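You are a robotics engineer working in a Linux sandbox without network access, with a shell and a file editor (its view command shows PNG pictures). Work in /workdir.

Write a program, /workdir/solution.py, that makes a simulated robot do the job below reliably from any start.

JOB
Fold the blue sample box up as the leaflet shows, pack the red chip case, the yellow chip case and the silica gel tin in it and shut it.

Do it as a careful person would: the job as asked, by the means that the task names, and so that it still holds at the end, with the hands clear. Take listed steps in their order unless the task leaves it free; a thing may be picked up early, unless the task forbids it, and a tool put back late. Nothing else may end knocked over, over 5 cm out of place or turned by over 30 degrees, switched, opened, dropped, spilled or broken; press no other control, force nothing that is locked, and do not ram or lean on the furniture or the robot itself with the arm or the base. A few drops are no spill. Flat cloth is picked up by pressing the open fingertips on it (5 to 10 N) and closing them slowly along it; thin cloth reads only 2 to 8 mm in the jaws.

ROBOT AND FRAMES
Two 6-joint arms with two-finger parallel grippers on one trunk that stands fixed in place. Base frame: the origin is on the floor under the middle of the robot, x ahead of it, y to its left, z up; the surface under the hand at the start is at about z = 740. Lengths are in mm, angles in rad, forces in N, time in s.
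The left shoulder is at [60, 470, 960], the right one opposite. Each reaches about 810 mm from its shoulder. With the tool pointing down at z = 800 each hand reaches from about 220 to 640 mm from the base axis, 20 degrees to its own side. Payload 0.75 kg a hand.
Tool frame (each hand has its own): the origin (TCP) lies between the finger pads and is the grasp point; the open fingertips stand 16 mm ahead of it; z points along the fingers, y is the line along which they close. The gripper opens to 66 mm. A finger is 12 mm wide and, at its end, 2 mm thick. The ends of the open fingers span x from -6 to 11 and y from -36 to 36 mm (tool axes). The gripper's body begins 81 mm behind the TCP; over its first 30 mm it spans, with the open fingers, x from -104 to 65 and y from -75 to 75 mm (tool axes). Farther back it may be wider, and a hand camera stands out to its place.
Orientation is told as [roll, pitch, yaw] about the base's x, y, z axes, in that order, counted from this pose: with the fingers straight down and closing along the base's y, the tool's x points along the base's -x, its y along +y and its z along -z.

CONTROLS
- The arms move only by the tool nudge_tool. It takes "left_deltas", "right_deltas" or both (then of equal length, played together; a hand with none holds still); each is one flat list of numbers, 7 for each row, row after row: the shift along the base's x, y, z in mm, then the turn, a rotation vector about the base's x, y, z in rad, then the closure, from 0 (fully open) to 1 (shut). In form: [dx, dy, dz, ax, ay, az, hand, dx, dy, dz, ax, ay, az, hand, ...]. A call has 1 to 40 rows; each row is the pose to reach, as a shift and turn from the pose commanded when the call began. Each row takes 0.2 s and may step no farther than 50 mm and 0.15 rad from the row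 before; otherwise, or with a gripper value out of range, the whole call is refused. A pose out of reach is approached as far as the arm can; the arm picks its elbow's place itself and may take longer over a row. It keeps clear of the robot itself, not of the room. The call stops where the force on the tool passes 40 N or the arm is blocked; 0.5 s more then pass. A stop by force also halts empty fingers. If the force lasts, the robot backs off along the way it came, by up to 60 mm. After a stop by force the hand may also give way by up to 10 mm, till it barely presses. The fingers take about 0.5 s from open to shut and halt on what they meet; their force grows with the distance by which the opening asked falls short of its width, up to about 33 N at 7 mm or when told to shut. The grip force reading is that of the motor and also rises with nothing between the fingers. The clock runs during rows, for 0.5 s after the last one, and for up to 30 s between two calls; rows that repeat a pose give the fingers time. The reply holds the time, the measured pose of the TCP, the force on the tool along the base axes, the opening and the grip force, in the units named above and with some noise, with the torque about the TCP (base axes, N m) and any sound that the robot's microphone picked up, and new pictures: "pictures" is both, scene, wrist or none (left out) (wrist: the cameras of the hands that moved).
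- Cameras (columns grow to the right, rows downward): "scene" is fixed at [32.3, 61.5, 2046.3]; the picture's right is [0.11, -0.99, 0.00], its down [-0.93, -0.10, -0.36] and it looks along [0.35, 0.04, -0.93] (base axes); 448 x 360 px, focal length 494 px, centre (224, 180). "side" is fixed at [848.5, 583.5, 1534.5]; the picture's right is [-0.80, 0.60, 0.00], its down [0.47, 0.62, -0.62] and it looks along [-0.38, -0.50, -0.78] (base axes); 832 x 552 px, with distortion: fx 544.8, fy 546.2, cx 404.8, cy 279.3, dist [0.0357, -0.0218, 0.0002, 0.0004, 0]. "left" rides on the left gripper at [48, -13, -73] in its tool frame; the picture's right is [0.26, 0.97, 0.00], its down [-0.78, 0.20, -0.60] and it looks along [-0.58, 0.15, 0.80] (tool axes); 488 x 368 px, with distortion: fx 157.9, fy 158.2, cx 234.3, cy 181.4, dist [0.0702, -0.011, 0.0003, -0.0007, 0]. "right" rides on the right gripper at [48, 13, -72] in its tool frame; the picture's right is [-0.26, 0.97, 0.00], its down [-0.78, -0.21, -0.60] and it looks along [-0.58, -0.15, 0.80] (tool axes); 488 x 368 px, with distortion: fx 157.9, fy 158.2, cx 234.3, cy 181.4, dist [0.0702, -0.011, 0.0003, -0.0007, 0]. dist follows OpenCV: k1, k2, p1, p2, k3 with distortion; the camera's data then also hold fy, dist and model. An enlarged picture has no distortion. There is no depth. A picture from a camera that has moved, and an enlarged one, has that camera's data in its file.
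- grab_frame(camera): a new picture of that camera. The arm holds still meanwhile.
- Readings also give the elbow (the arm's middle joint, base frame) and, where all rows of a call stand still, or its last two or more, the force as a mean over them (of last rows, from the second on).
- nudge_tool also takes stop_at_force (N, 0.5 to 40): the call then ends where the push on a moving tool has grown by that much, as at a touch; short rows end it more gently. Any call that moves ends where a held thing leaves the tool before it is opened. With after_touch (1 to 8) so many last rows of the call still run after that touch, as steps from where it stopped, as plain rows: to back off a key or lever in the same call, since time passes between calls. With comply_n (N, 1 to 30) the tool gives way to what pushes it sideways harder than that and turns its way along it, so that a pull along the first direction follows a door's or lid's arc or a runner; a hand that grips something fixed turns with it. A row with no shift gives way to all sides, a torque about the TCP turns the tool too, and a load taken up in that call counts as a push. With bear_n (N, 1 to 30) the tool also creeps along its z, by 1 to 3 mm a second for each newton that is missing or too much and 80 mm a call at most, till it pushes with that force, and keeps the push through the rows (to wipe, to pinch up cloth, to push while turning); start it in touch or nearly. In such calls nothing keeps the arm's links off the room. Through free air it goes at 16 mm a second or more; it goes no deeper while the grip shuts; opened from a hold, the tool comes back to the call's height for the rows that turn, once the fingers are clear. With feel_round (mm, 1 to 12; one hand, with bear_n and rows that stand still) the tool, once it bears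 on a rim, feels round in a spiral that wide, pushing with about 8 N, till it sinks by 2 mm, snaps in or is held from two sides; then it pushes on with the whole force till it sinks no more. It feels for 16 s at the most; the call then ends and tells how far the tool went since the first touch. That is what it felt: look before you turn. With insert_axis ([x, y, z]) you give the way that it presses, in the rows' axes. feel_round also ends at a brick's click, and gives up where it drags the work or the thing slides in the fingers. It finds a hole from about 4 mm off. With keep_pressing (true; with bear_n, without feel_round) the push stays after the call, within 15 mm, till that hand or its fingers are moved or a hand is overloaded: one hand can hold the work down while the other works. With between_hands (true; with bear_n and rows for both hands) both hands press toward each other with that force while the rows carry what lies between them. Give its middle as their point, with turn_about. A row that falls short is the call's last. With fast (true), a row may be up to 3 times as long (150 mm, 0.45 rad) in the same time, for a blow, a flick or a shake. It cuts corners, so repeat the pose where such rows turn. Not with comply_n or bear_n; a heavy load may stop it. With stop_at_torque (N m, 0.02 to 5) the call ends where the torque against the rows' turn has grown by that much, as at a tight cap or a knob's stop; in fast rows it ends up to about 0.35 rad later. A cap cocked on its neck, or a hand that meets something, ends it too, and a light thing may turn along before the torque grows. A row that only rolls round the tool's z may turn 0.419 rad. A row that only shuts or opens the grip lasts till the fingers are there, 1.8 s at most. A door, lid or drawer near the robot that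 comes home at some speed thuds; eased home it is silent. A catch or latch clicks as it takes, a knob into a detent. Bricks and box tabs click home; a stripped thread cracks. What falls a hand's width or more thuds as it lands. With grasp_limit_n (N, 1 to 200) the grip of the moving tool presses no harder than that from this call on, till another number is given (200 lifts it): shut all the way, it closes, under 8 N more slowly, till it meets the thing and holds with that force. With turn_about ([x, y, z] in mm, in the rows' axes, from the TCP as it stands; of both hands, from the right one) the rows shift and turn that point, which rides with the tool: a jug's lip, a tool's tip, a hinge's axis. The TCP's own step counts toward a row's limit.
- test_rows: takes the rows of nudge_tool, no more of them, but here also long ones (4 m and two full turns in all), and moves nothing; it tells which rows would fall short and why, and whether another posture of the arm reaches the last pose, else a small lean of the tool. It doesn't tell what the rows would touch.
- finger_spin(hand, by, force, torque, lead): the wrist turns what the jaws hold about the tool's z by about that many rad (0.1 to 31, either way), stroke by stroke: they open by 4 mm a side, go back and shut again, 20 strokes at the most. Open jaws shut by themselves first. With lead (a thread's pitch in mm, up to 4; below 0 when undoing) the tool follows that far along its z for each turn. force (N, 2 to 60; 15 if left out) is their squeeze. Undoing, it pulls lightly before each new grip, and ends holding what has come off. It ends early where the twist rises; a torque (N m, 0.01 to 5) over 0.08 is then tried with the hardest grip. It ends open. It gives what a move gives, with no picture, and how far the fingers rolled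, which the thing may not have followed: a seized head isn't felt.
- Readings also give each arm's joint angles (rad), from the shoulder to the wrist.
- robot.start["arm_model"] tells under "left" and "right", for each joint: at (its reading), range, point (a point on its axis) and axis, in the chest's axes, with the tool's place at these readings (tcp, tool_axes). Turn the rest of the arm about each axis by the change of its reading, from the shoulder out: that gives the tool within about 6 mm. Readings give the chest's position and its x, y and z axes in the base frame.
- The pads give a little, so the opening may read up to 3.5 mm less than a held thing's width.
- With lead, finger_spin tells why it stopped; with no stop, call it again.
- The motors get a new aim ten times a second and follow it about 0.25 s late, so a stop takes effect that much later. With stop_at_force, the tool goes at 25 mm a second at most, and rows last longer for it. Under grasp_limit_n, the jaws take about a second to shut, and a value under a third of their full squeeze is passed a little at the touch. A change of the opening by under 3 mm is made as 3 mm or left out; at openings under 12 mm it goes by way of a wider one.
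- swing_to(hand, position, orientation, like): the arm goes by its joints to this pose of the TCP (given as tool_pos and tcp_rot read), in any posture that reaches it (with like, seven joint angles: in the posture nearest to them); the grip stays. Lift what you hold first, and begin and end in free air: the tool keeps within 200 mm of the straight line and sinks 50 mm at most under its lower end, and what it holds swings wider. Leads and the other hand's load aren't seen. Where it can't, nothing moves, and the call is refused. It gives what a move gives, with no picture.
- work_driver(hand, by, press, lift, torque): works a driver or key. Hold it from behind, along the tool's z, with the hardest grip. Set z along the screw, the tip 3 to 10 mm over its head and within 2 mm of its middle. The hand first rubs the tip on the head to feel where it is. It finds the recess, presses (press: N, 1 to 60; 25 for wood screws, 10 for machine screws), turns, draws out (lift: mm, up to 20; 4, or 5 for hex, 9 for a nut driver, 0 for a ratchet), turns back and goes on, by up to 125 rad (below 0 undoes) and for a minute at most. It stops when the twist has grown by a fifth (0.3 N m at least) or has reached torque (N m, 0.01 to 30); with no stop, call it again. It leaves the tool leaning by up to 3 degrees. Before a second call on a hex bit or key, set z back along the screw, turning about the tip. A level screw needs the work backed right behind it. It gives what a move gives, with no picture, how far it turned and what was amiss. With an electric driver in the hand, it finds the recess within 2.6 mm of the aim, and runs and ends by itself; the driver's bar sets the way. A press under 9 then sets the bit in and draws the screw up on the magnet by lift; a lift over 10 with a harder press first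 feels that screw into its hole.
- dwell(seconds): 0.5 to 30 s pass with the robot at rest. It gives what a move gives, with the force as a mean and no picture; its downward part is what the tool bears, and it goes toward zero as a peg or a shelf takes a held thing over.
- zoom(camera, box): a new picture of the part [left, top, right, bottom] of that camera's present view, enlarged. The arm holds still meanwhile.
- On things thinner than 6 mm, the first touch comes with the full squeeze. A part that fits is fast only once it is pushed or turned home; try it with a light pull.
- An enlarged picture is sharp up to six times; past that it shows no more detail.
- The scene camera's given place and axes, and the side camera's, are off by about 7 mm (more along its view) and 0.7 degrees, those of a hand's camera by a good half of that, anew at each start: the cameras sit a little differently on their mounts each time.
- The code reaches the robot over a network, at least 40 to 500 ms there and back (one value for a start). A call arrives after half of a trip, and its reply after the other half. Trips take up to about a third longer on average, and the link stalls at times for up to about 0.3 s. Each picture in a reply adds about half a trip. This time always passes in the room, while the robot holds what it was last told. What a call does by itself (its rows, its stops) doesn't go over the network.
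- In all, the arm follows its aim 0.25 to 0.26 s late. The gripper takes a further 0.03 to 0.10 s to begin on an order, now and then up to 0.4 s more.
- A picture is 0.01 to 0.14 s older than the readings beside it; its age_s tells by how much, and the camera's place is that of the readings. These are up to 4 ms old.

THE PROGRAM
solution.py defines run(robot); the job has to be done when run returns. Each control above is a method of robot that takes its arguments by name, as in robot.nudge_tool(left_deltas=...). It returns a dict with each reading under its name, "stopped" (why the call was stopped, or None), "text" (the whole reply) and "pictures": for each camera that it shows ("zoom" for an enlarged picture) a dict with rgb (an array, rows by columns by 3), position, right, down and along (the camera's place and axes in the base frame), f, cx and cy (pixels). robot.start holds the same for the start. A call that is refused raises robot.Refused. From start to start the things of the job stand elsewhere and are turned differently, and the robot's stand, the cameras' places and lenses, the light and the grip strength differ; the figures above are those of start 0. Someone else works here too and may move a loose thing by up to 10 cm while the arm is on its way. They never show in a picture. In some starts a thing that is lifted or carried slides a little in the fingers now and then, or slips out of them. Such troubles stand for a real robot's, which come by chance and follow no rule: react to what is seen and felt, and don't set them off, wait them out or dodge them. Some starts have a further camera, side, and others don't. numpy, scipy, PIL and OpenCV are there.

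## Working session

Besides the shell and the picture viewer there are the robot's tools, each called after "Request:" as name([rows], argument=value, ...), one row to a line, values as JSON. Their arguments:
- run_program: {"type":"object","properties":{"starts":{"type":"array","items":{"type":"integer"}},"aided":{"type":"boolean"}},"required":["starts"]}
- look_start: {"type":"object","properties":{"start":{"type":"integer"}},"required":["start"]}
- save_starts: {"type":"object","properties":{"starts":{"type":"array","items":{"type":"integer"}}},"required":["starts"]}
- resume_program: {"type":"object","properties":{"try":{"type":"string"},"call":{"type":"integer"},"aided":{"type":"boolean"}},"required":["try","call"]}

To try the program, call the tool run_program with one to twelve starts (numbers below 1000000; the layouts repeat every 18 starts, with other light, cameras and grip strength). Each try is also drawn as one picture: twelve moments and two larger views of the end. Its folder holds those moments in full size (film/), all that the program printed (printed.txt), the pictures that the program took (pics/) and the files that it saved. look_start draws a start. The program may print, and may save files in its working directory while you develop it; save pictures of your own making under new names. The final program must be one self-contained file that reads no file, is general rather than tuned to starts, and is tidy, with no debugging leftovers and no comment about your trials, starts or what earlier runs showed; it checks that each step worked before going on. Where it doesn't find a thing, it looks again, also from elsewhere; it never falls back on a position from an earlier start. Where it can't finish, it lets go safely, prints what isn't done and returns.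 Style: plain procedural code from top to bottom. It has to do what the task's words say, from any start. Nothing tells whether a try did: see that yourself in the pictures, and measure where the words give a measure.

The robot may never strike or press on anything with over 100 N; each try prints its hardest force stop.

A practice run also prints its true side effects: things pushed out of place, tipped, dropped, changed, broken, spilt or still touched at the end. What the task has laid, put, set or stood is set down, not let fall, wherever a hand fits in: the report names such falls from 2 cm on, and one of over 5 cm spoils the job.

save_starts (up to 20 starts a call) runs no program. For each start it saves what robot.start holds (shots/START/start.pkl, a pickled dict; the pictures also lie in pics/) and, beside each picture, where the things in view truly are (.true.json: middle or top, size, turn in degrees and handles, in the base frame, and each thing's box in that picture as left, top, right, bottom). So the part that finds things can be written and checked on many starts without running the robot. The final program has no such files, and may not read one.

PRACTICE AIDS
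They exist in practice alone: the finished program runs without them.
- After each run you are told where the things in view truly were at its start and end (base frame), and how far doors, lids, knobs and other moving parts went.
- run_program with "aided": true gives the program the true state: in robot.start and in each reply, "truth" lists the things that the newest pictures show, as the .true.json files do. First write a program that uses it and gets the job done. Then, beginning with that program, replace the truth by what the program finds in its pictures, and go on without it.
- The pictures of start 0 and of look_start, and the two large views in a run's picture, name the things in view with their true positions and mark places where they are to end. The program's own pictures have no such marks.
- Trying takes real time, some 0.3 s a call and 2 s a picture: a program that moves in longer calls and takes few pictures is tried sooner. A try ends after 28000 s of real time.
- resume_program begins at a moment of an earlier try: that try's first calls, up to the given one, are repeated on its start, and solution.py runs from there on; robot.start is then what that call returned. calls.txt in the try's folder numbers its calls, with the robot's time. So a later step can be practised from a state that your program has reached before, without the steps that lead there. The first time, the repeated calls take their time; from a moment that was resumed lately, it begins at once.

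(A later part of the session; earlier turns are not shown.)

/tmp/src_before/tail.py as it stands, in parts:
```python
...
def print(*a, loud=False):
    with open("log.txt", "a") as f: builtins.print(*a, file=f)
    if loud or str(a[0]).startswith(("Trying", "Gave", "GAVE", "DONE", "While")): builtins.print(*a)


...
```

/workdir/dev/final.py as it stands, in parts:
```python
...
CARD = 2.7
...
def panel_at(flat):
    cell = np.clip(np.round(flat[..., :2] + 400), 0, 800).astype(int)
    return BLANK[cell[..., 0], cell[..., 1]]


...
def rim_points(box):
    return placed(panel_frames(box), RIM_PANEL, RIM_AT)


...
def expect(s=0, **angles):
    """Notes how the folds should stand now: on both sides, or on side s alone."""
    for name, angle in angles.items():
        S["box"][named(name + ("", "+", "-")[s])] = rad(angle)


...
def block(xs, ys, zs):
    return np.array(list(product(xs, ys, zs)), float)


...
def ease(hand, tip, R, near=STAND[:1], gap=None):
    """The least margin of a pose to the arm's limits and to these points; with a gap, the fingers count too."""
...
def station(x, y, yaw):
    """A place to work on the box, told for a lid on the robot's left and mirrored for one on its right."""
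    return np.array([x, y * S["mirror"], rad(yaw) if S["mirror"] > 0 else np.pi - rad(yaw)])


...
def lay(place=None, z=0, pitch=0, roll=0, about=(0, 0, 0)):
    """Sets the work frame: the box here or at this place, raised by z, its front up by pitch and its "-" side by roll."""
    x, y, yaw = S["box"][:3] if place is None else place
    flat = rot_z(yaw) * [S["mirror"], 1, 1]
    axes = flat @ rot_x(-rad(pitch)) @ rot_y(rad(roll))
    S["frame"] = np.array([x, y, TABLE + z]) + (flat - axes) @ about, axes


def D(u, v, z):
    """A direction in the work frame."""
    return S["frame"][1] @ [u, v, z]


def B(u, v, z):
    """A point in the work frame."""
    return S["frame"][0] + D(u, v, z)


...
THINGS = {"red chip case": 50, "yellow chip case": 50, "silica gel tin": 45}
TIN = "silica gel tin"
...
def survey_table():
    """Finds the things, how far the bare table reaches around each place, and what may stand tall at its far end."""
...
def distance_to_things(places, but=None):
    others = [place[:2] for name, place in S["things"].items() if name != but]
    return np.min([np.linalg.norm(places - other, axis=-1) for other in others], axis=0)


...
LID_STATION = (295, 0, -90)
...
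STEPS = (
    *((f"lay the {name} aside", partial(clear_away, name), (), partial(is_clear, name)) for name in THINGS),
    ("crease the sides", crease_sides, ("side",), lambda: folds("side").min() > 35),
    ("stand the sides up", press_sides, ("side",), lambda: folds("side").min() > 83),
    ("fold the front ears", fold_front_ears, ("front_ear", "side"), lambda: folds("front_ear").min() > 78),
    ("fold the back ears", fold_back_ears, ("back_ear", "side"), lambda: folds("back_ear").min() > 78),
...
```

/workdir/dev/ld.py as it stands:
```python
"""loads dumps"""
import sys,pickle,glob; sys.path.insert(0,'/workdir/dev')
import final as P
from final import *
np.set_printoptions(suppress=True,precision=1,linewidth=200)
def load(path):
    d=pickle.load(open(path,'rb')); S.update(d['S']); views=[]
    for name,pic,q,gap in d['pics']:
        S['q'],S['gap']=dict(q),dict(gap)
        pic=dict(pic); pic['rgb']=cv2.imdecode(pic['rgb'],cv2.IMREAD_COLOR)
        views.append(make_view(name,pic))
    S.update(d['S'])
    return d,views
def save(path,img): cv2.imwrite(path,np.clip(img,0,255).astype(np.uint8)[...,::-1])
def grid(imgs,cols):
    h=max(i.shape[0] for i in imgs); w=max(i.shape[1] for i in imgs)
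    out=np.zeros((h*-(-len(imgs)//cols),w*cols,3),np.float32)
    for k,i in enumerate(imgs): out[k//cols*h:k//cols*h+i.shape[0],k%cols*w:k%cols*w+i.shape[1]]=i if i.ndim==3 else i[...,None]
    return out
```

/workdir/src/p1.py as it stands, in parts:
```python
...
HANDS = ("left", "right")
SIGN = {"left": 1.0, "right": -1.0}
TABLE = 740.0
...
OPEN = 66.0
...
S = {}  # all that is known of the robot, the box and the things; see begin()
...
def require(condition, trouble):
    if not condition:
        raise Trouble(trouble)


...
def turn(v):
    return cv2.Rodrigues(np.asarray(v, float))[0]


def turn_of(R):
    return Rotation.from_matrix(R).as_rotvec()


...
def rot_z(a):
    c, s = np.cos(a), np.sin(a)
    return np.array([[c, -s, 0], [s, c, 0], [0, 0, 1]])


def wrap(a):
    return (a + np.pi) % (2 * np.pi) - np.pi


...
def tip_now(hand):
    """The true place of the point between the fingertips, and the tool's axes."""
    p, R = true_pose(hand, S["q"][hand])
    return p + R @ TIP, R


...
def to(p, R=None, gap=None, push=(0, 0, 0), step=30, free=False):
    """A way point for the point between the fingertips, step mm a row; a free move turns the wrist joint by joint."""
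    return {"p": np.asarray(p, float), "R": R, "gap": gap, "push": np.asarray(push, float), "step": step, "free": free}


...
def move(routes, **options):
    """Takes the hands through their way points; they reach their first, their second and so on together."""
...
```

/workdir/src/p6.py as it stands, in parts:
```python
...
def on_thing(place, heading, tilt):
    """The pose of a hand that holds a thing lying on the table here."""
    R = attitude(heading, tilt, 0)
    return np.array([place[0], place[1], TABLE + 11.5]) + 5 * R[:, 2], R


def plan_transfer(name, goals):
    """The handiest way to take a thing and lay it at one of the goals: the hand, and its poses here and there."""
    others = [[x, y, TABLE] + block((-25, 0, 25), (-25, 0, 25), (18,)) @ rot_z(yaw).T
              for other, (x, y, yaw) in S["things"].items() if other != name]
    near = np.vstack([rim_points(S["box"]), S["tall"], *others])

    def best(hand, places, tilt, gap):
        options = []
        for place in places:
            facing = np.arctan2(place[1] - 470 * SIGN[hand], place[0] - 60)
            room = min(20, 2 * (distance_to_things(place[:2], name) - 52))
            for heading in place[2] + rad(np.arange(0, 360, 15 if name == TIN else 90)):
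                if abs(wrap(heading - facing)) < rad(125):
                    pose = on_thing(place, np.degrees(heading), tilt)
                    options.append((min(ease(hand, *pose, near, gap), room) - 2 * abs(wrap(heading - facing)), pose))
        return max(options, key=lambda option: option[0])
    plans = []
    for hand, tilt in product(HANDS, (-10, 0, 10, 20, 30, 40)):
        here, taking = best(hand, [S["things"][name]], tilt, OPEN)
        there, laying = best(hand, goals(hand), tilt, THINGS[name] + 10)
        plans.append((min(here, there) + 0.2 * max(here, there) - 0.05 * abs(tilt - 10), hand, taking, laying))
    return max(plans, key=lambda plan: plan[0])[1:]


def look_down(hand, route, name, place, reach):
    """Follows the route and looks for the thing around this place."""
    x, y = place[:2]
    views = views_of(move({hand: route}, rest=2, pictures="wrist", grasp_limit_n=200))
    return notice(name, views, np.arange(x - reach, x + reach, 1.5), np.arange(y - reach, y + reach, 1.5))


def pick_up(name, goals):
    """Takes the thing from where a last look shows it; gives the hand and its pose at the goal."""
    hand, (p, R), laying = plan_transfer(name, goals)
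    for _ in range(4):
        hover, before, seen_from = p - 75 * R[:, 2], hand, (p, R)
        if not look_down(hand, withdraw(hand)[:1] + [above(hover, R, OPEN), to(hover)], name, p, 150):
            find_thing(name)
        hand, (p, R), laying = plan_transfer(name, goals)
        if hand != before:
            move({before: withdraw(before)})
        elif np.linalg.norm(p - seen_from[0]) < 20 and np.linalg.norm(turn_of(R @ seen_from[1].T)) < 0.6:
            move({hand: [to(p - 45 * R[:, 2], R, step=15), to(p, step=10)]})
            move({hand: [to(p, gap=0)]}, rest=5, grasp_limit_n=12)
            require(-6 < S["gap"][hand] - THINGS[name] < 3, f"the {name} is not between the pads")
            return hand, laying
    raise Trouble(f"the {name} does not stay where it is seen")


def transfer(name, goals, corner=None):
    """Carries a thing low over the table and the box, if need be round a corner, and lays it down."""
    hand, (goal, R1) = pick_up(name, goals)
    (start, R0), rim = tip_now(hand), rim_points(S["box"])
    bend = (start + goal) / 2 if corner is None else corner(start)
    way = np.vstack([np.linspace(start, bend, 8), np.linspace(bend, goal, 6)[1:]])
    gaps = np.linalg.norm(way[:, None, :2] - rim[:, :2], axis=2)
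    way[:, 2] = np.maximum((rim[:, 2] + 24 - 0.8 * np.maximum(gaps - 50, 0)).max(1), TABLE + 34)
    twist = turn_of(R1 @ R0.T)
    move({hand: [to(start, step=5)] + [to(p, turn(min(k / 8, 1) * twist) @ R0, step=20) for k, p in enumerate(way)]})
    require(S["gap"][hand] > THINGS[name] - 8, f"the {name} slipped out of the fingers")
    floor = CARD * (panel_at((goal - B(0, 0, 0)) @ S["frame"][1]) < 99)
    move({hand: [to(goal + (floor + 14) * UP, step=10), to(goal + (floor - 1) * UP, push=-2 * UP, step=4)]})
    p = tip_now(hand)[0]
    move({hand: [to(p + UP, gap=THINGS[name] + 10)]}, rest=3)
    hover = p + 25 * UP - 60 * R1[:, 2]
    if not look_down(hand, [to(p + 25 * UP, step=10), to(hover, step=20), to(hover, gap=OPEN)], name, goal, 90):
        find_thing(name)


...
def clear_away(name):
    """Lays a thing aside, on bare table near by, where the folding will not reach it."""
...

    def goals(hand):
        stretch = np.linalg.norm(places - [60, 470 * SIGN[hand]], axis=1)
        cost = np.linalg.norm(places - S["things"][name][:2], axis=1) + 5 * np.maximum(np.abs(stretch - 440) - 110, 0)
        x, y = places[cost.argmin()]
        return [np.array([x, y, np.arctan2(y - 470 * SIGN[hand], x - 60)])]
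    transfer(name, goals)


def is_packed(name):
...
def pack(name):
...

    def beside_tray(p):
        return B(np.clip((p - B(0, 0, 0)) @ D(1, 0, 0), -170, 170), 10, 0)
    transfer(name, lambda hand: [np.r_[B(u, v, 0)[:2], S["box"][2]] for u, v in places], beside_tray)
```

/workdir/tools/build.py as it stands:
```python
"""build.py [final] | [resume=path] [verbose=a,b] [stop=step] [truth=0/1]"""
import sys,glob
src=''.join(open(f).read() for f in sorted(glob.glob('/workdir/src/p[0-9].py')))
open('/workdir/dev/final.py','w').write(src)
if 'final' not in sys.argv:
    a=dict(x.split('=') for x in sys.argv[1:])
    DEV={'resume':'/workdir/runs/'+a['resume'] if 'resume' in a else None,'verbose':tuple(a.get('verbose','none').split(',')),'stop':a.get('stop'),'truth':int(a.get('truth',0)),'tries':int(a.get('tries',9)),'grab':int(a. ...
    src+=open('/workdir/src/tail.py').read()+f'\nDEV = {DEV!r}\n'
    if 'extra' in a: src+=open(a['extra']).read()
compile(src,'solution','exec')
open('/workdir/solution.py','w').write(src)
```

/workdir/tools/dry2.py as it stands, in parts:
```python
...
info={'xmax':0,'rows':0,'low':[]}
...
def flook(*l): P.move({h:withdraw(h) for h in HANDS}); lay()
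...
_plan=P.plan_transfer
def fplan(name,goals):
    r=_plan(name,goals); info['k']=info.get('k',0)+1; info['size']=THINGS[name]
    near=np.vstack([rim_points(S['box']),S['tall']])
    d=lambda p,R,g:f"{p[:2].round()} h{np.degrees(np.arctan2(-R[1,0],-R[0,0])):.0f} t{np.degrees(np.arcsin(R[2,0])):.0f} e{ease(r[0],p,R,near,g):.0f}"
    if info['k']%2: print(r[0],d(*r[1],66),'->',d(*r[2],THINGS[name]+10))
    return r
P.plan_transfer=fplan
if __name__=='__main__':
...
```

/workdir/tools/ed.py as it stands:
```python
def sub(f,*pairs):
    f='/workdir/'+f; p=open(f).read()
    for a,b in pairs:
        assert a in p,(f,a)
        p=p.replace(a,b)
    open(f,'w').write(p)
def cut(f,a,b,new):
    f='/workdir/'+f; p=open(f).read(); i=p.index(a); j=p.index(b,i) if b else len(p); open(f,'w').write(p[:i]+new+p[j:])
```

View /workdir/view/bare.png

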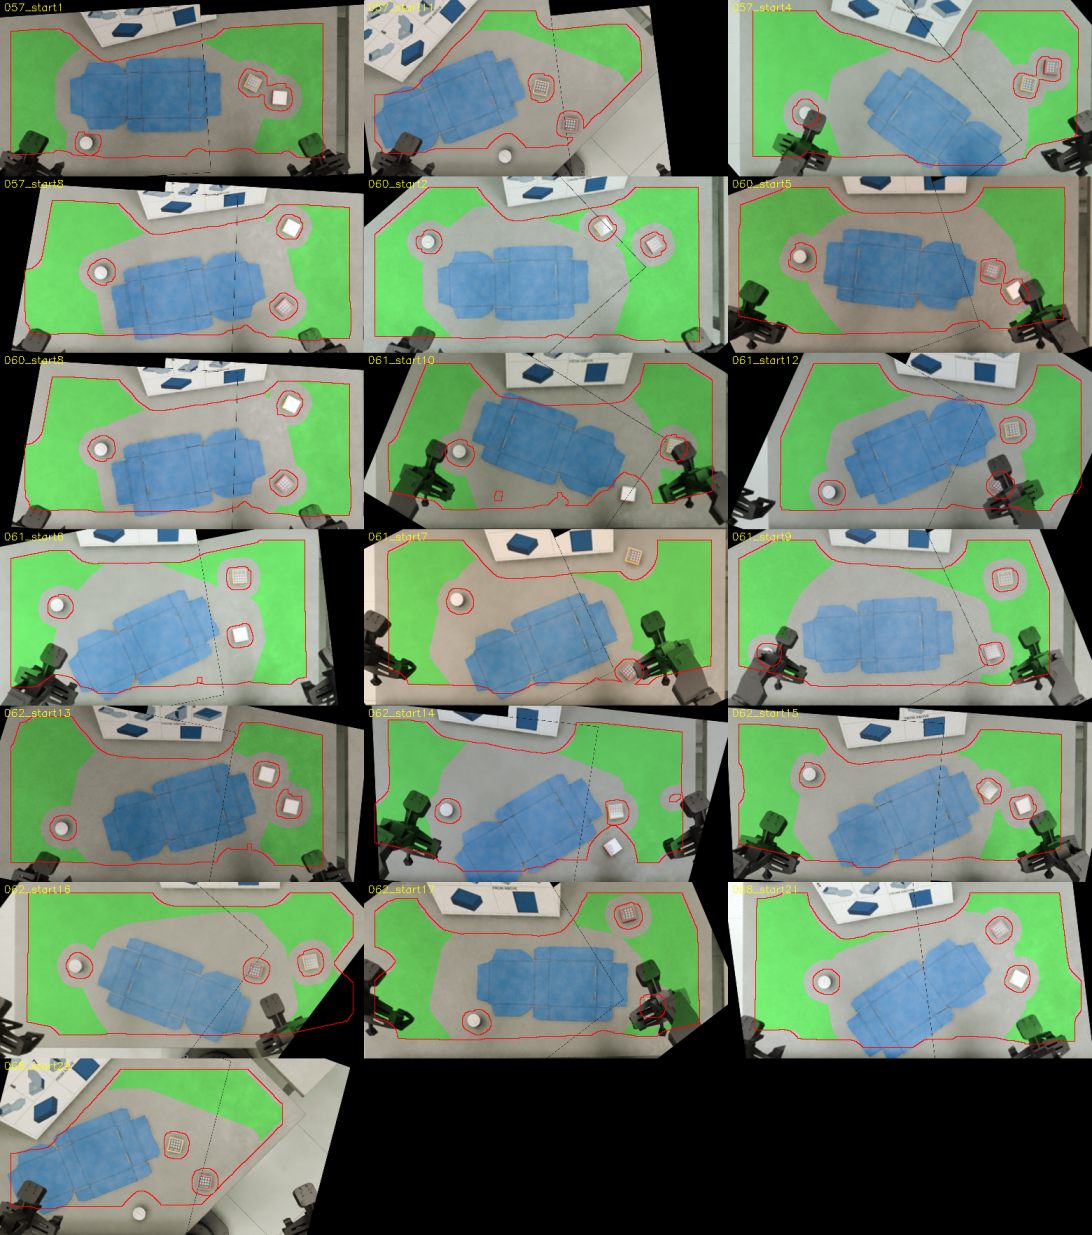

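```bash
cd /workdir; cat > dev/t_mc.py <<'E'
"""Monte Carlo dry run of laying aside and packing on real maps: t_mc.py words n"""
import sys,glob,io,contextlib,copy,traceback; sys.path[:0]=['/workdir/dev','/workdir/tools']
from ld import *
real_play=P.play
import dry2
files=[f for f in sorted(glob.glob('/workdir/runs/*/look_01_survey.pkl')) if f.split('/')[3][:3]>='057' or '053_start0' in f]
if sys.argv[1]!='all': files=[f for f in files if any(f.split('/')[3].endswith('start'+w) for w in sys.argv[1].split(','))]
N=int(sys.argv[2]); V=len(sys.argv)>3
def fnotice(name,views,*w):
    if w and dry2.info.get('laid') is not None: S['things'][name]=dry2.info['laid']; dry2.info['laid']=None
    return True
_pick=P.pick_up
def pick(name,goals):
    hand,(g,R)=r=_pick(name,goals); dry2.info['laid']=np.array([*(g-5*R[:,2])[:2],np.arctan2(R[1,1],R[0,1])]); return r
P.pick_up=pick
for f in files:
    d,views=load(f); vs=views[-8:]
    it=iter([vs[:4],vs[4:]]); P.views_over_table=lambda *a: next(it); P.notice=lambda *a:True
    P.survey_table(); P.notice=fnotice; base=copy.deepcopy(S); rng=np.random.default_rng(1)
    for k in range(N):
        S.update(copy.deepcopy(base)); dry2.info['k']=0; dry2.info['laid']=None
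        moved=list(THINGS)[k%3]; when=k//3%2
        def disturb():
            for _ in range(99):
                a=rng.uniform(0,6.3); p=S['things'][moved]+np.r_[rng.uniform(30,100)*np.array([np.cos(a),np.sin(a)]),rng.uniform(-.3,.3)]
                if distance_to_things(p[:2],moved)>75 and np.linalg.norm(rim_points(S['box'])[:,:2]-p[:2],axis=1).min()>40 and p[0]>230 and not panel_at((p[:2]-S['box'][:2])@rot_z(S['box'][2])[:2,:2])<99: S['things'][moved]=p; return
        out=io.StringIO()
        with contextlib.redirect_stdout(out):
            if k and when==0: disturb()
            for i,(title,step,loose,done) in enumerate(STEPS[:3]+STEPS[-4:-1]):
                if i==3:
                    S['box'][:3]=station(*LID_STATION); expect(front=90,top=80,inner=100,side=90,front_ear=90,back_ear=88,back=26,flap=72,wing=93); lay()
                    if when==1: disturb()
                if done(): continue
                print(title,end=' ')
                try: step()
                except Trouble as e: print('   TROUBLE',e,[t.lineno for t in traceback.extract_tb(e.__traceback__)][1:])
                dry2.info['laid']=None; dry2.flook()
        txt=out.getvalue()
        bad=[l for l in txt.split('\n') if 'TROUBLE' in l or 'SINGULAR' in l or ' e-' in l or 'LIMIT' in l]
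        if V: print(f.split('/')[3],k,'\n'+txt)
        elif bad: print(f.split('/')[3],k,*[l[:170] for l in bad],sep='\n   ')
E
time python3 dev/t_mc.py 29,11 1 v | cut -c1-200
```

```text
057_start11 0 
lay the red chip case aside right [373. -87.] h81 t-10 e47 -> [ 531. -280.] h22 t-10 e46
lay the yellow chip case aside left [508.  17.] h-12 t-40 e23 -> [713. 249.] h-19 t-40 e11
   CLOSE [1591, 1558] {'l-leaflet': (-48, '', 26)}
   CLOSE [1591, 1561] {'l-leaflet': (-55, '', 5)}
   CLOSE [1591, 1563] {'l-leaflet': (-64, '', 2)}
   CLOSE [1591, 1565, 1527] {'l-leaflet': (-62, '', 0)}
   CLOSE [] {'l-leaflet': (-4, '', 0)}
lay the silica gel tin aside right [262. 145.] h105 t-30 e16 -> [ 602. -338.] h44 t-30 e27
pack the red chip case right [ 531. -280.] h22 t-10 e46 -> [280.  41.] h90 t-10 e22
pack the yellow chip case left [713. 249.] h-19 t-40 e11 -> [280. -43.] h-90 t-40 e7
   CLOSE [1608, 1551, 1536, 1527] {'l-leaflet': (-5, '', 14)}
   CLOSE [1608, 1551, 1542] {'l-leaflet': (-65, '', 6)}
   CLOSE [1608, 1551, 1543] {'l-leaflet': (-62, '', 0)}
   CLOSE [1608, 1558] {'l-leaflet': (-55, '', 0)}
pack the silica gel tin right [ 601. -340.] h14 t-10 e29 -> [344.   0.] h-0 t-10 e28
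   CLOSE [1608, 1551, 1542] {'r-leaflet': (7, '', 6)}
   CLOSE [1608, 1551, 1543] {'r-leaflet': (7, '', 2)}
   CLOSE [1608, 1558] {'r-leaflet': (7, '', 0)}

068_start29 0 
lay the red chip case aside right [375. -79.] h84 t-10 e50 -> [ 531. -280.] h22 t-10 e46
lay the yellow chip case aside left [511.  22.] h-12 t-40 e23 -> [713. 259.] h-18 t-40 e8
   CLOSE [1591, 1558] {'l-leaflet': (-48, '', 26)}
   CLOSE [1591, 1561] {'l-leaflet': (-55, '', 5)}
   CLOSE [1591, 1563] {'l-leaflet': (-64, '', 2)}
   CLOSE [1591, 1565, 1527] {'l-leaflet': (-62, '', 0)}
   CLOSE [] {'l-leaflet': (-3, '', 0)}
lay the silica gel tin aside right [267. 148.] h105 t-40 e20 -> [ 602. -348.] h43 t-40 e22
   SINGULAR [1591, 1558] right 2.0
pack the red chip case right [ 531. -280.] h22 t-10 e46 -> [280.  41.] h90 t-10 e22
pack the yellow chip case left [713. 259.] h-18 t-40 e8 -> [280. -43.] h-90 t-40 e7
   CLOSE [1608, 1551, 1536, 1527] {'l-leaflet': (-5, '', 14)}
   CLOSE [1608, 1551, 1542] {'l-leaflet': (-65, '', 6)}
   CLOSE [1608, 1551, 1543] {'l-leaflet': (-62, '', 0)}
   CLOSE [1608, 1558] {'l-leaflet': (-55, '', 0)}
pack the silica gel tin right [ 601. -350.] h28 t-10 e31 -> [344.   0.] h-0 t-10 e28
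   CLOSE [1608, 1551, 1542] {'r-leaflet': (0, '', 6)}
   CLOSE [1608, 1551, 1543] {'r-leaflet': (0, '', 2)}
   CLOSE [1608, 1558] {'r-leaflet': (0, '', 0)}

real	0m6.112s
user	0m6.733s
sys	0m0.245s
```

```bash
cd /workdir; time python3 dev/t_mc.py all 6 2>&1 | cut -c1-200 | head -120
```

```text
057_start1
   2
      SINGULAR [1608, 1558] left -51.0
      SINGULAR [1608, 1561] left -50.0
      SINGULAR [1608, 1563] left -44.0
      SINGULAR [1608, 1565, 1527] left -52.0
      SINGULAR [] left -45.0
057_start11
   4
   pack the yellow chip case left [671. 323.] h-25 t-30 e-10 -> [280. -42.] h-90 t-30 e19
057_start8
   4
      LIMIT [1608, 1551, 1542] right [ 13.  58.  34. -23.  55.  50.] [ 15.  70.  48. -21.  57.  53.]
      LIMIT [1608, 1551, 1543] right [ 13.  70.  35. -22.  55.  50.] [ 13.  70.  35. -22.  55.  50.]
      SINGULAR [1608, 1558] right 10.0
      LIMIT [1608, 1558] right [ 13.  18.  35. -22.  10. -97.] [ 55.  70. 130.  68.  57.  50.]
060_start2
   4
   pack the yellow chip case right [ 722. -186.] h37 t-40 e-5 -> [280. -17.] h90 t-40 e4
      LIMIT [1608, 1551, 1542] right [ 19.  56.  38.  18.  30. -35.] [ 21.  70.  57.  22.  35. -30.]
      LIMIT [1608, 1551, 1543] right [ 21.  70.  39.  18.  30. -30.] [ 21.  70.  40.  18.  30. -30.]
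      LIMIT [1608, 1558] right [  21.   18.   40.   17.   22. -136.] [ 55.  70. 135.  93.  32. -29.]
060_start8
   4
      SINGULAR [1608, 1558] right -29.0
      SINGULAR [1608, 1561] right -21.0
      SINGULAR [1608, 1563] right -20.0
      SINGULAR [1608, 1565, 1527] right -23.0
      SINGULAR [] right -19.0
061_start6
   4
   pack the yellow chip case right [ 732. -190.] h4 t-40 e-18 -> [280. -17.] h90 t-40 e4
      LIMIT [1608, 1551, 1542] right [ 26.  57.  37. -29.  32.  40.] [ 28.  70.  56. -25.  38.  45.]
      LIMIT [1608, 1551, 1543] right [ 26.  70.  40. -26.  32.  40.] [ 26.  70.  40. -25.  32.  40.]
      SINGULAR [1608, 1558] right 8.0
      LIMIT [1608, 1558] right [  26.   17.   40.  -26.    8. -141.] [ 56.  70. 138. 106.  34.  40.]
061_start7
   0
      SINGULAR [1608, 1558] right -29.0
      SINGULAR [1608, 1561] right -21.0
      SINGULAR [1608, 1563] right -20.0
      SINGULAR [1608, 1565, 1527] right -23.0
      SINGULAR [] right -19.0
061_start7
   2
      SINGULAR [1608, 1558] right -29.0
      SINGULAR [1608, 1561] right -21.0
      SINGULAR [1608, 1563] right -20.0
      SINGULAR [1608, 1565, 1527] right -23.0
      SINGULAR [] right -19.0
061_start7
   3
      SINGULAR [1608, 1558] right -29.0
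      SINGULAR [1608, 1561] right -21.0
      SINGULAR [1608, 1563] right -20.0
      SINGULAR [1608, 1565, 1527] right -23.0
      SINGULAR [] right -19.0
061_start7
   4
   pack the yellow chip case right [ 802. -299.] h-17 t-40 e-32 -> [280. -17.] h90 t-40 e4
      LIMIT [1608, 1551, 1536, 1527] right [ 22. -20.  29. -33.  52. -47.] [ 24.  69. 126.   3.  70.  52.]
      TROUBLE a place is out of the right hand's reach [1608, 1551, 14, 1542, 311, 311, 301, 44]
      LIMIT [] right [ 22. -20.  29. -32.  54. -47.] [ 24.  66. 126.   3.  70.  50.]
061_start7
   5
      SINGULAR [1608, 1558] right -29.0
      SINGULAR [1608, 1561] right -21.0
      SINGULAR [1608, 1563] right -20.0
      SINGULAR [1608, 1565, 1527] right -23.0
      SINGULAR [] right -19.0
068_start29
   0
      SINGULAR [1591, 1558] right 2.0
068_start29
   1
      SINGULAR [1591, 1558] right -45.0
      SINGULAR [1591, 1561] right -29.0
      SINGULAR [1591, 1563] right -28.0
      SINGULAR [1591, 1565, 1527] right -32.0
      SINGULAR [] right -27.0
068_start29
   3
      SINGULAR [1591, 1558] right 2.0
068_start29
   4
      SINGULAR [1591, 1558] right 2.0
   pack the yellow chip case left [671. 333.] h-25 t-30 e-8 -> [280. -42.] h-90 t-30 e19
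068_start29
   5
      SINGULAR [1591, 1558] right 2.0
real	3m5.563s
user	3m11.317s
sys	0m0.285s
```

```bash
cd /workdir; PYTHONPATH=tools python3 - <<'E'
from ed import *
cut('src/p6.py','def plan_transfer(name, goals):','def look_down(','''def is_over_box(p):
    return panel_at((p - B(0, 0, 0)) @ S["frame"][1]) < 99


def carrying(taking, laying):
    """The poses that carry a thing low over the table and the box; the tray is entered from its side."""
    (start, R0), (goal, R1), rim = taking, laying, rim_points(S["box"])
    bend = B(np.clip((start - B(0, 0, 0)) @ D(1, 0, 0), -170, 170), 10, 0) if is_over_box(goal) else (start + goal) / 2
    way = np.vstack([np.linspace(start, bend, 8), np.linspace(bend, goal, 6)[1:]])
    gaps = np.linalg.norm(way[:, None, :2] - rim[:, :2], axis=2)
    way[:, 2] = np.maximum((rim[:, 2] + 24 - 0.8 * np.maximum(gaps - 50, 0)).max(1), TABLE + 34)
    twist = turn_of(R1 @ R0.T)
    return [(p, turn(min(k / 8, 1) * twist) @ R0) for k, p in enumerate(way)]


def plan_transfer(name, goals):
    """The handiest way to take a thing and lay it at one of the goals: its margin, the hand, its poses here and there."""
    others = [[x, y, TABLE] + block((-25, 0, 25), (-25, 0, 25), (18,)) @ rot_z(yaw).T
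              for other, (x, y, yaw) in S["things"].items() if other != name]
    near = np.vstack([rim_points(S["box"]), S["tall"], *others])

    def best(options, count):
        return sorted(options, key=lambda option: -option[0])[:count]

    def poses(hand, places, tilt, gap):
        options = []
        for place in places:
            facing = np.arctan2(place[1] - 470 * SIGN[hand], place[0] - 60)
            room = min(20, 2 * (distance_to_things(place[:2], name) - 52))
            for heading in place[2] + rad(np.arange(0, 360, 15 if name == TIN else 90)):
                if abs(wrap(heading - facing)) < rad(125):
                    pose = on_thing(place, np.degrees(heading), tilt)
                    options.append((min(ease(hand, *pose, near, gap), room) - 2 * abs(wrap(heading - facing)), pose))
        return best(options, 4)
    plans = [(min(here, there) + 0.2 * max(here, there) - 0.05 * abs(tilt - 10), hand, taking, laying)
             for hand, tilt in product(HANDS, range(-10, 61, 10))
             for (here, taking), (there, laying) in product(poses(hand, [S["things"][name]], tilt, OPEN),
                                                            poses(hand, goals(hand), tilt, THINGS[name] + 10))]
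    return best([(margin + 2 * min(0, *(ease(hand, *pose) - 3 for pose in carrying(*ends))), hand, *ends)
                 for margin, hand, *ends in best(plans, 60)], 1)[0]


''')
sub('src/p6.py',
('''    hand, (p, R), laying = plan_transfer(name, goals)
    for _''','''    _, hand, (p, R), laying = plan_transfer(name, goals)
    for _'''),
('''        hand, (p, R), laying = plan_transfer(name, goals)
        if hand''','''        _, hand, (p, R), laying = plan_transfer(name, goals)
        if hand'''))
cut('src/p6.py','def transfer(name, goals, corner=None):','    move({hand: [to(goal + (floor + 14)','''def transfer(name, goals):
    """Picks a thing up, carries it to one of the goals and lays it down."""
    hand, (goal, R1) = pick_up(name, goals)
    move({hand: [to(tip_now(hand)[0], step=5)] + [to(*pose, step=20) for pose in carrying(tip_now(hand), (goal, R1))]})
    require(S["gap"][hand] > THINGS[name] - 8, f"the {name} slipped out of the fingers")
    floor = CARD * is_over_box(goal)
''')
sub('src/p6.py',
('''    def beside_tray(p):
        return B(np.clip((p - B(0, 0, 0)) @ D(1, 0, 0), -170, 170), 10, 0)
    transfer(name, lambda hand: [np.r_[B(u, v, 0)[:2], S["box"][2]] for u, v in places], beside_tray)
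''','''    def goals(hand):
        return [np.r_[B(u, v, 0)[:2], S["box"][2]] for u, v in places]
    # A thing that no one grip takes into the tray with ease is first laid at a handier place.
    if plan_transfer(name, goals)[0] < 0:
        clear_away(name)
    else:
        transfer(name, goals)
'''))
sub('tools/dry2.py',("    r=_plan(name,goals); info","    r0=_plan(name,goals); r=r0[1:]; info"),
("    if info['k']%2: print(r[0],d(*r[1],66),'->',d(*r[2],THINGS[name]+10))\n    return r\n","    if info.get('said')!=(name,d(*r[2],0)): print(f'm{r0[0]:.0f}',r[0],d(*r[1],66),'->',d(*r[2],THINGS[name]+10))\n    info['said']=name,d(*r[2],0)\n    return r0\n"))
sub('dev/t_mc.py',("""                if done(): continue
                print(title,end=' ')
                try: step()
                except Trouble as e: print('   TROUBLE',e,[t.lineno for t in traceback.extract_tb(e.__traceback__)][1:])
                dry2.info['laid']=None; dry2.flook()""","""                for n in range(4):
                    if done(): break
                    print(title,'AGAIN' if n else '',end=' ')
                    try: step()
                    except Trouble as e: print('   TROUBLE',e,[t.lineno for t in traceback.extract_tb(e.__traceback__)][1:])
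                    dry2.info['laid']=None; dry2.flook()"""),("' e-' in l or","' e-' in l or ' m-' in l or 'AGAIN' in l or"))
E
python3 tools/build.py final; time python3 dev/t_mc.py 29,7,8 1 v | grep -v leaflet | cut -c1-200;  time python3 dev/t_mc.py 29,7,8,6,2,1,11 6 | cut -c1-200
```

```text
057_start8 0 
lay the red chip case aside  m23 right [ 350. -368.] h45 t0 e30 -> [ 420. -410.] h9 t0 e41
pack the red chip case  m23 right [ 420. -410.] h9 t0 e41 -> [280.  40.] h90 t0 e24
pack the yellow chip case  m23 right [ 636. -390.] h-27 t-10 e26 -> [280. -29.] h90 t-10 e22
pack the silica gel tin  m22 left [476. 285.] h-30 t-10 e35 -> [344.  -0.] h-0 t-10 e28

060_start8 0 
lay the red chip case aside  m23 right [ 350. -368.] h45 t0 e30 -> [ 420. -410.] h9 t0 e41
pack the red chip case  m23 right [ 420. -410.] h9 t0 e41 -> [280.  40.] h90 t0 e24
pack the yellow chip case  m23 right [ 636. -390.] h-27 t-10 e26 -> [280. -29.] h90 t-10 e22
pack the silica gel tin  m22 left [476. 285.] h-30 t-10 e35 -> [344.  -0.] h-0 t-10 e28

061_start7 0 
lay the silica gel tin aside  m24 left [561. 310.] h-15 t-10 e49 -> [561. 390.] h-9 t-10 e46
pack the red chip case  m23 right [ 308. -302.] h48 t0 e29 -> [280.  40.] h90 t0 e24
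pack the yellow chip case  m-2 right [ 720. -313.] h-18 t-30 e-2 -> [280. -18.] h90 t-30 e9
m-3 right [ 720. -313.] h-18 t-30 e-2 -> [ 592. -329.] h15 t-30 e6
   LIMIT [1622, 1603, 1569, 1560] right [ 19.  55.  39. -27.  51.  49.] [ 21.  68.  53. -26.  52.  52.]
   LIMIT [1622, 1603, 1569, 1561] right [ 19.  68.  39. -26.  52.  49.] [ 19.  68.  39. -26.  52.  49.]
   LIMIT [1622, 1603, 1570] right [ 15.  36.  39. -26.  18.   1.] [20. 68. 97. -3. 54. 49.]
pack the yellow chip case AGAIN m23 right [ 591. -330.] h15 t-10 e41 -> [280. -29.] h90 t-10 e22
pack the silica gel tin  m22 left [562. 390.] h-9 t-20 e22 -> [345.  -0.] h-15 t-20 e22

068_start29 0 
lay the red chip case aside  m23 right [375. -79.] h84 t-10 e50 -> [ 531. -280.] h22 t-10 e46
lay the yellow chip case aside  m10 left [511.  22.] h-12 t-40 e23 -> [713. 259.] h-18 t-40 e8
lay the silica gel tin aside  m21 right [267. 148.] h105 t-40 e20 -> [ 602. -347.] h58 t-40 e31
pack the red chip case  m23 right [ 531. -280.] h22 t-10 e46 -> [280.  41.] h90 t-10 e22
pack the yellow chip case  m6 left [713. 259.] h-18 t-40 e8 -> [280. -43.] h-90 t-40 e7
pack the silica gel tin  m22 right [ 601. -350.] h28 t-10 e31 -> [344.   0.] h-0 t-10 e28

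057_start11
   4
   pack the yellow chip case  m-7 left [671. 323.] h-25 t-30 e-10 -> [280. -42.] h-90 t-30 e19
   m-10 left [671. 323.] h-25 t-30 e-10 -> [602. 360.] h-12 t-30 e6
   pack the yellow chip case AGAIN m9 left [602. 360.] h-12 t-30 e6 -> [280. -42.] h-90 t-30 e19
057_start8
   4
   pack the yellow chip case  m-3 right [ 719. -377.] h-26 t-40 e14 -> [283. -40.] h-0 t-40 e-2
      LIMIT [1622, 1603, 1569, 1560] right [ 13.  58.  34. -23.  55.  50.] [ 15.  70.  48. -21.  57.  53.]
      LIMIT [1622, 1603, 1569, 1561] right [ 13.  70.  35. -22.  55.  50.] [ 13.  70.  35. -22.  55.  50.]
      LIMIT [1622, 1603, 1570] right [  1.  40.  35. -22.  22.   2.] [13. 70. 91.  0. 57. 50.]
   pack the yellow chip case AGAIN m23 right [ 611. -460.] h1 t-10 e41 -> [280. -29.] h90 t-10 e22
060_start2
   4
   pack the yellow chip case  m-2 right [ 722. -186.] h37 t-50 e4 -> [280. -36.] h90 t-50 e0
   m-33 right [ 722. -186.] h37 t-60 e-3 -> [ 574. -268.] h21 t-60 e-8
      LIMIT [1622, 1603, 1569, 1560] right [  17.   54.   58.  103.   15. -123.] [  19.   66.   77.  110.   19. -115.]
      LIMIT [1622, 1603, 1569, 1561] right [  19.   66.   58.  103.   15. -115.] [  19.   66.   58.  103.   15. -115.]
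      LIMIT [1622, 1603, 1570] right [  19.   40.   58.  101.   11. -175.] [  22.   66.  113.  173.   32. -113.]
      LIMIT [1622, 1603, 1573] right [  20.   41.  112.  172.   32. -175.] [  21.   44.  113.  172.   35. -175.]
      LIMIT [1622, 1603, 1575] right [  20.   44.  112.  172.   35. -175.] [  20.   44.  112.  172.   35. -175.]
      LIMIT [1622, 1603, 1577, 1545] right [  20.   30.  113.  172.   32. -175.] [  20.   43.  126.  172.   35. -174.]
      LIMIT [] right [  -1.  -19.  125.    4.   18. -173.] [ 23.  24. 139. 170.  68. -49.]
   pack the yellow chip case AGAIN m23 right [ 571. -270.] h21 t-10 e41 -> [280. -29.] h90 t-10 e22
060_start8
   4
   pack the yellow chip case  m-4 right [ 719. -377.] h-26 t-40 e11 -> [283. -40.] h-0 t-40 e-2
      LIMIT [1622, 1603, 1569, 1560] right [ 13.  58.  34. -23.  55.  50.] [ 15.  70.  48. -22.  57.  53.]
      LIMIT [1622, 1603, 1569, 1561] right [ 13.  70.  35. -22.  55.  50.] [ 13.  70.  35. -22.  55.  50.]
      LIMIT [1622, 1603, 1570] right [  1.  40.  35. -22.  22.   2.] [13. 70. 91.  0. 57. 50.]
   pack the yellow chip case AGAIN m23 right [ 611. -460.] h1 t-10 e41 -> [280. -29.] h90 t-10 e22
061_start6
   4
   pack the yellow chip case  m-18 right [ 733. -190.] h4 t-60 e-3 -> [280. -16.] h90 t-60 e-3
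   m-33 right [ 733. -190.] h4 t-60 e-3 -> [ 574. -268.] h21 t-60 e-8
      LIMIT [1622, 1603, 1569, 1560] right [  29.   54.   57. -106.   21.  112.] [ 31.  67.  76. -98.  24. 123.]
      LIMIT [1622, 1603, 1569, 1561] right [ 29.  67.  57. -98.  21. 112.] [ 29.  67.  57. -98.  21. 112.]
      LIMIT [1622, 1603, 1570] right [  23.   39.   57. -172.   16.  110.] [ 29.  67. 116. -96.  34. 175.]
      LIMIT [1622, 1603, 1573] right [  23.   40.  115. -172.   35.  175.] [  24.   43.  116. -172.   37.  175.]
      LIMIT [1622, 1603, 1575] right [  24.   43.  115. -172.   37.  175.] [  24.   43.  115. -172.   37.  175.]
      LIMIT [1622, 1603, 1577, 1545] right [  24.   29.  115. -172.   34.  174.] [  24.   42.  129. -172.   38.  175.]
      LIMIT [] right [  24.  -21.  127. -169.   20.  -46.] [ 49.  23. 139.   5.  69. 172.]
   pack the yellow chip case AGAIN m23 right [ 571. -270.] h21 t-10 e41 -> [280. -29.] h90 t-10 e22
061_start7
   0
   pack the yellow chip case  m-2 right [ 720. -313.] h-18 t-30 e-2 -> [280. -18.] h90 t-30 e9
   m-3 right [ 720. -313.] h-18 t-30 e-2 -> [ 592. -329.] h15 t-30 e6
      LIMIT [1622, 1603, 1569, 1560] right [ 19.  55.  39. -27.  51.  49.] [ 21.  68.  53. -26.  52.  52.]
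      LIMIT [1622, 1603, 1569, 1561] right [ 19.  68.  39. -26.  52.  49.] [ 19.  68.  39. -26.  52.  49.]
      LIMIT [1622, 1603, 1570] right [ 15.  36.  39. -26.  18.   1.] [20. 68. 97. -3. 54. 49.]
   pack the yellow chip case AGAIN m23 right [ 591. -330.] h15 t-10 e41 -> [280. -29.] h90 t-10 e22
061_start7
   2
   pack the yellow chip case  m-2 right [ 720. -313.] h-18 t-30 e-2 -> [280. -18.] h90 t-30 e9
   m-3 right [ 720. -313.] h-18 t-30 e-2 -> [ 592. -329.] h15 t-30 e6
      LIMIT [1622, 1603, 1569, 1560] right [ 19.  55.  39. -27.  51.  49.] [ 21.  68.  53. -26.  52.  52.]
      LIMIT [1622, 1603, 1569, 1561] right [ 19.  68.  39. -26.  52.  49.] [ 19.  68.  39. -26.  52.  49.]
      LIMIT [1622, 1603, 1570] right [ 15.  36.  39. -26.  18.   1.] [20. 68. 97. -3. 54. 49.]
   pack the yellow chip case AGAIN m23 right [ 591. -330.] h15 t-10 e41 -> [280. -29.] h90 t-10 e22
061_start7
   3
   pack the yellow chip case  m-2 right [ 720. -313.] h-18 t-30 e-2 -> [280. -18.] h90 t-30 e9
   m-3 right [ 720. -313.] h-18 t-30 e-2 -> [ 592. -329.] h15 t-30 e6
      LIMIT [1622, 1603, 1569, 1560] right [ 19.  55.  39. -27.  51.  49.] [ 21.  68.  53. -26.  52.  52.]
      LIMIT [1622, 1603, 1569, 1561] right [ 19.  68.  39. -26.  52.  49.] [ 19.  68.  39. -26.  52.  49.]
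      LIMIT [1622, 1603, 1570] right [ 15.  36.  39. -26.  18.   1.] [20. 68. 97. -3. 54. 49.]
   pack the yellow chip case AGAIN m23 right [ 591. -330.] h15 t-10 e41 -> [280. -29.] h90 t-10 e22
061_start7
   4
   pack the yellow chip case  m-79 right [ 803. -299.] h-17 t-50 e-26 -> [280. -36.] h90 t-50 e0
   m-81 right [ 803. -299.] h-17 t-50 e-26 -> [ 594. -329.] h15 t-50 e-8
      TROUBLE a place is out of the right hand's reach [1622, 1603, 1569, 14, 1560, 311, 311, 301, 44]
   pack the yellow chip case AGAIN m-79 right [ 803. -299.] h-17 t-50 e-26 -> [280. -36.] h90 t-50 e0
   m-81 right [ 803. -299.] h-17 t-50 e-26 -> [ 594. -329.] h15 t-50 e-8
      TROUBLE a place is out of the right hand's reach [1622, 1603, 1569, 14, 1560, 311, 311, 301, 44]
   pack the yellow chip case AGAIN m-79 right [ 803. -299.] h-17 t-50 e-26 -> [280. -36.] h90 t-50 e0
   m-81 right [ 803. -299.] h-17 t-50 e-26 -> [ 594. -329.] h15 t-50 e-8
      TROUBLE a place is out of the right hand's reach [1622, 1603, 1569, 14, 1560, 311, 311, 301, 44]
   pack the yellow chip case AGAIN m-79 right [ 803. -299.] h-17 t-50 e-26 -> [280. -36.] h90 t-50 e0
   m-81 right [ 803. -299.] h-17 t-50 e-26 -> [ 594. -329.] h15 t-50 e-8
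      TROUBLE a place is out of the right hand's reach [1622, 1603, 1569, 14, 1560, 311, 311, 301, 44]
061_start7
   5
   pack the yellow chip case  m-2 right [ 720. -313.] h-18 t-30 e-2 -> [280. -18.] h90 t-30 e9
   m-3 right [ 720. -313.] h-18 t-30 e-2 -> [ 592. -329.] h15 t-30 e6
      LIMIT [1622, 1603, 1569, 1560] right [ 19.  55.  39. -27.  51.  49.] [ 21.  68.  53. -26.  52.  52.]
      LIMIT [1622, 1603, 1569, 1561] right [ 19.  68.  39. -26.  52.  49.] [ 19.  68.  39. -26.  52.  49.]
      LIMIT [1622, 1603, 1570] right [ 15.  36.  39. -26.  18.   1.] [20. 68. 97. -3. 54. 49.]
   pack the yellow chip case AGAIN m23 right [ 591. -330.] h15 t-10 e41 -> [280. -29.] h90 t-10 e22
068_start29
   1
      SINGULAR [1603, 1570] right -74.0
      SINGULAR [1603, 1573] right -57.0
      SINGULAR [1603, 1575] right -55.0
      SINGULAR [1603, 1577, 1545] right -62.0
      SINGULAR [] right -54.0
068_start29
   4
   pack the yellow chip case  m-5 left [671. 333.] h-25 t-30 e-8 -> [280. -42.] h-90 t-30 e19
   m-8 left [671. 333.] h-25 t-30 e-8 -> [602. 360.] h-12 t-30 e6
   pack the yellow chip case AGAIN m9 left [602. 360.] h-12 t-30 e6 -> [280. -42.] h-90 t-30 e19
real	0m16.005s
user	0m17.069s
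sys	0m0.190s

real	2m46.268s
user	2m48.422s
sys	0m0.308s
```

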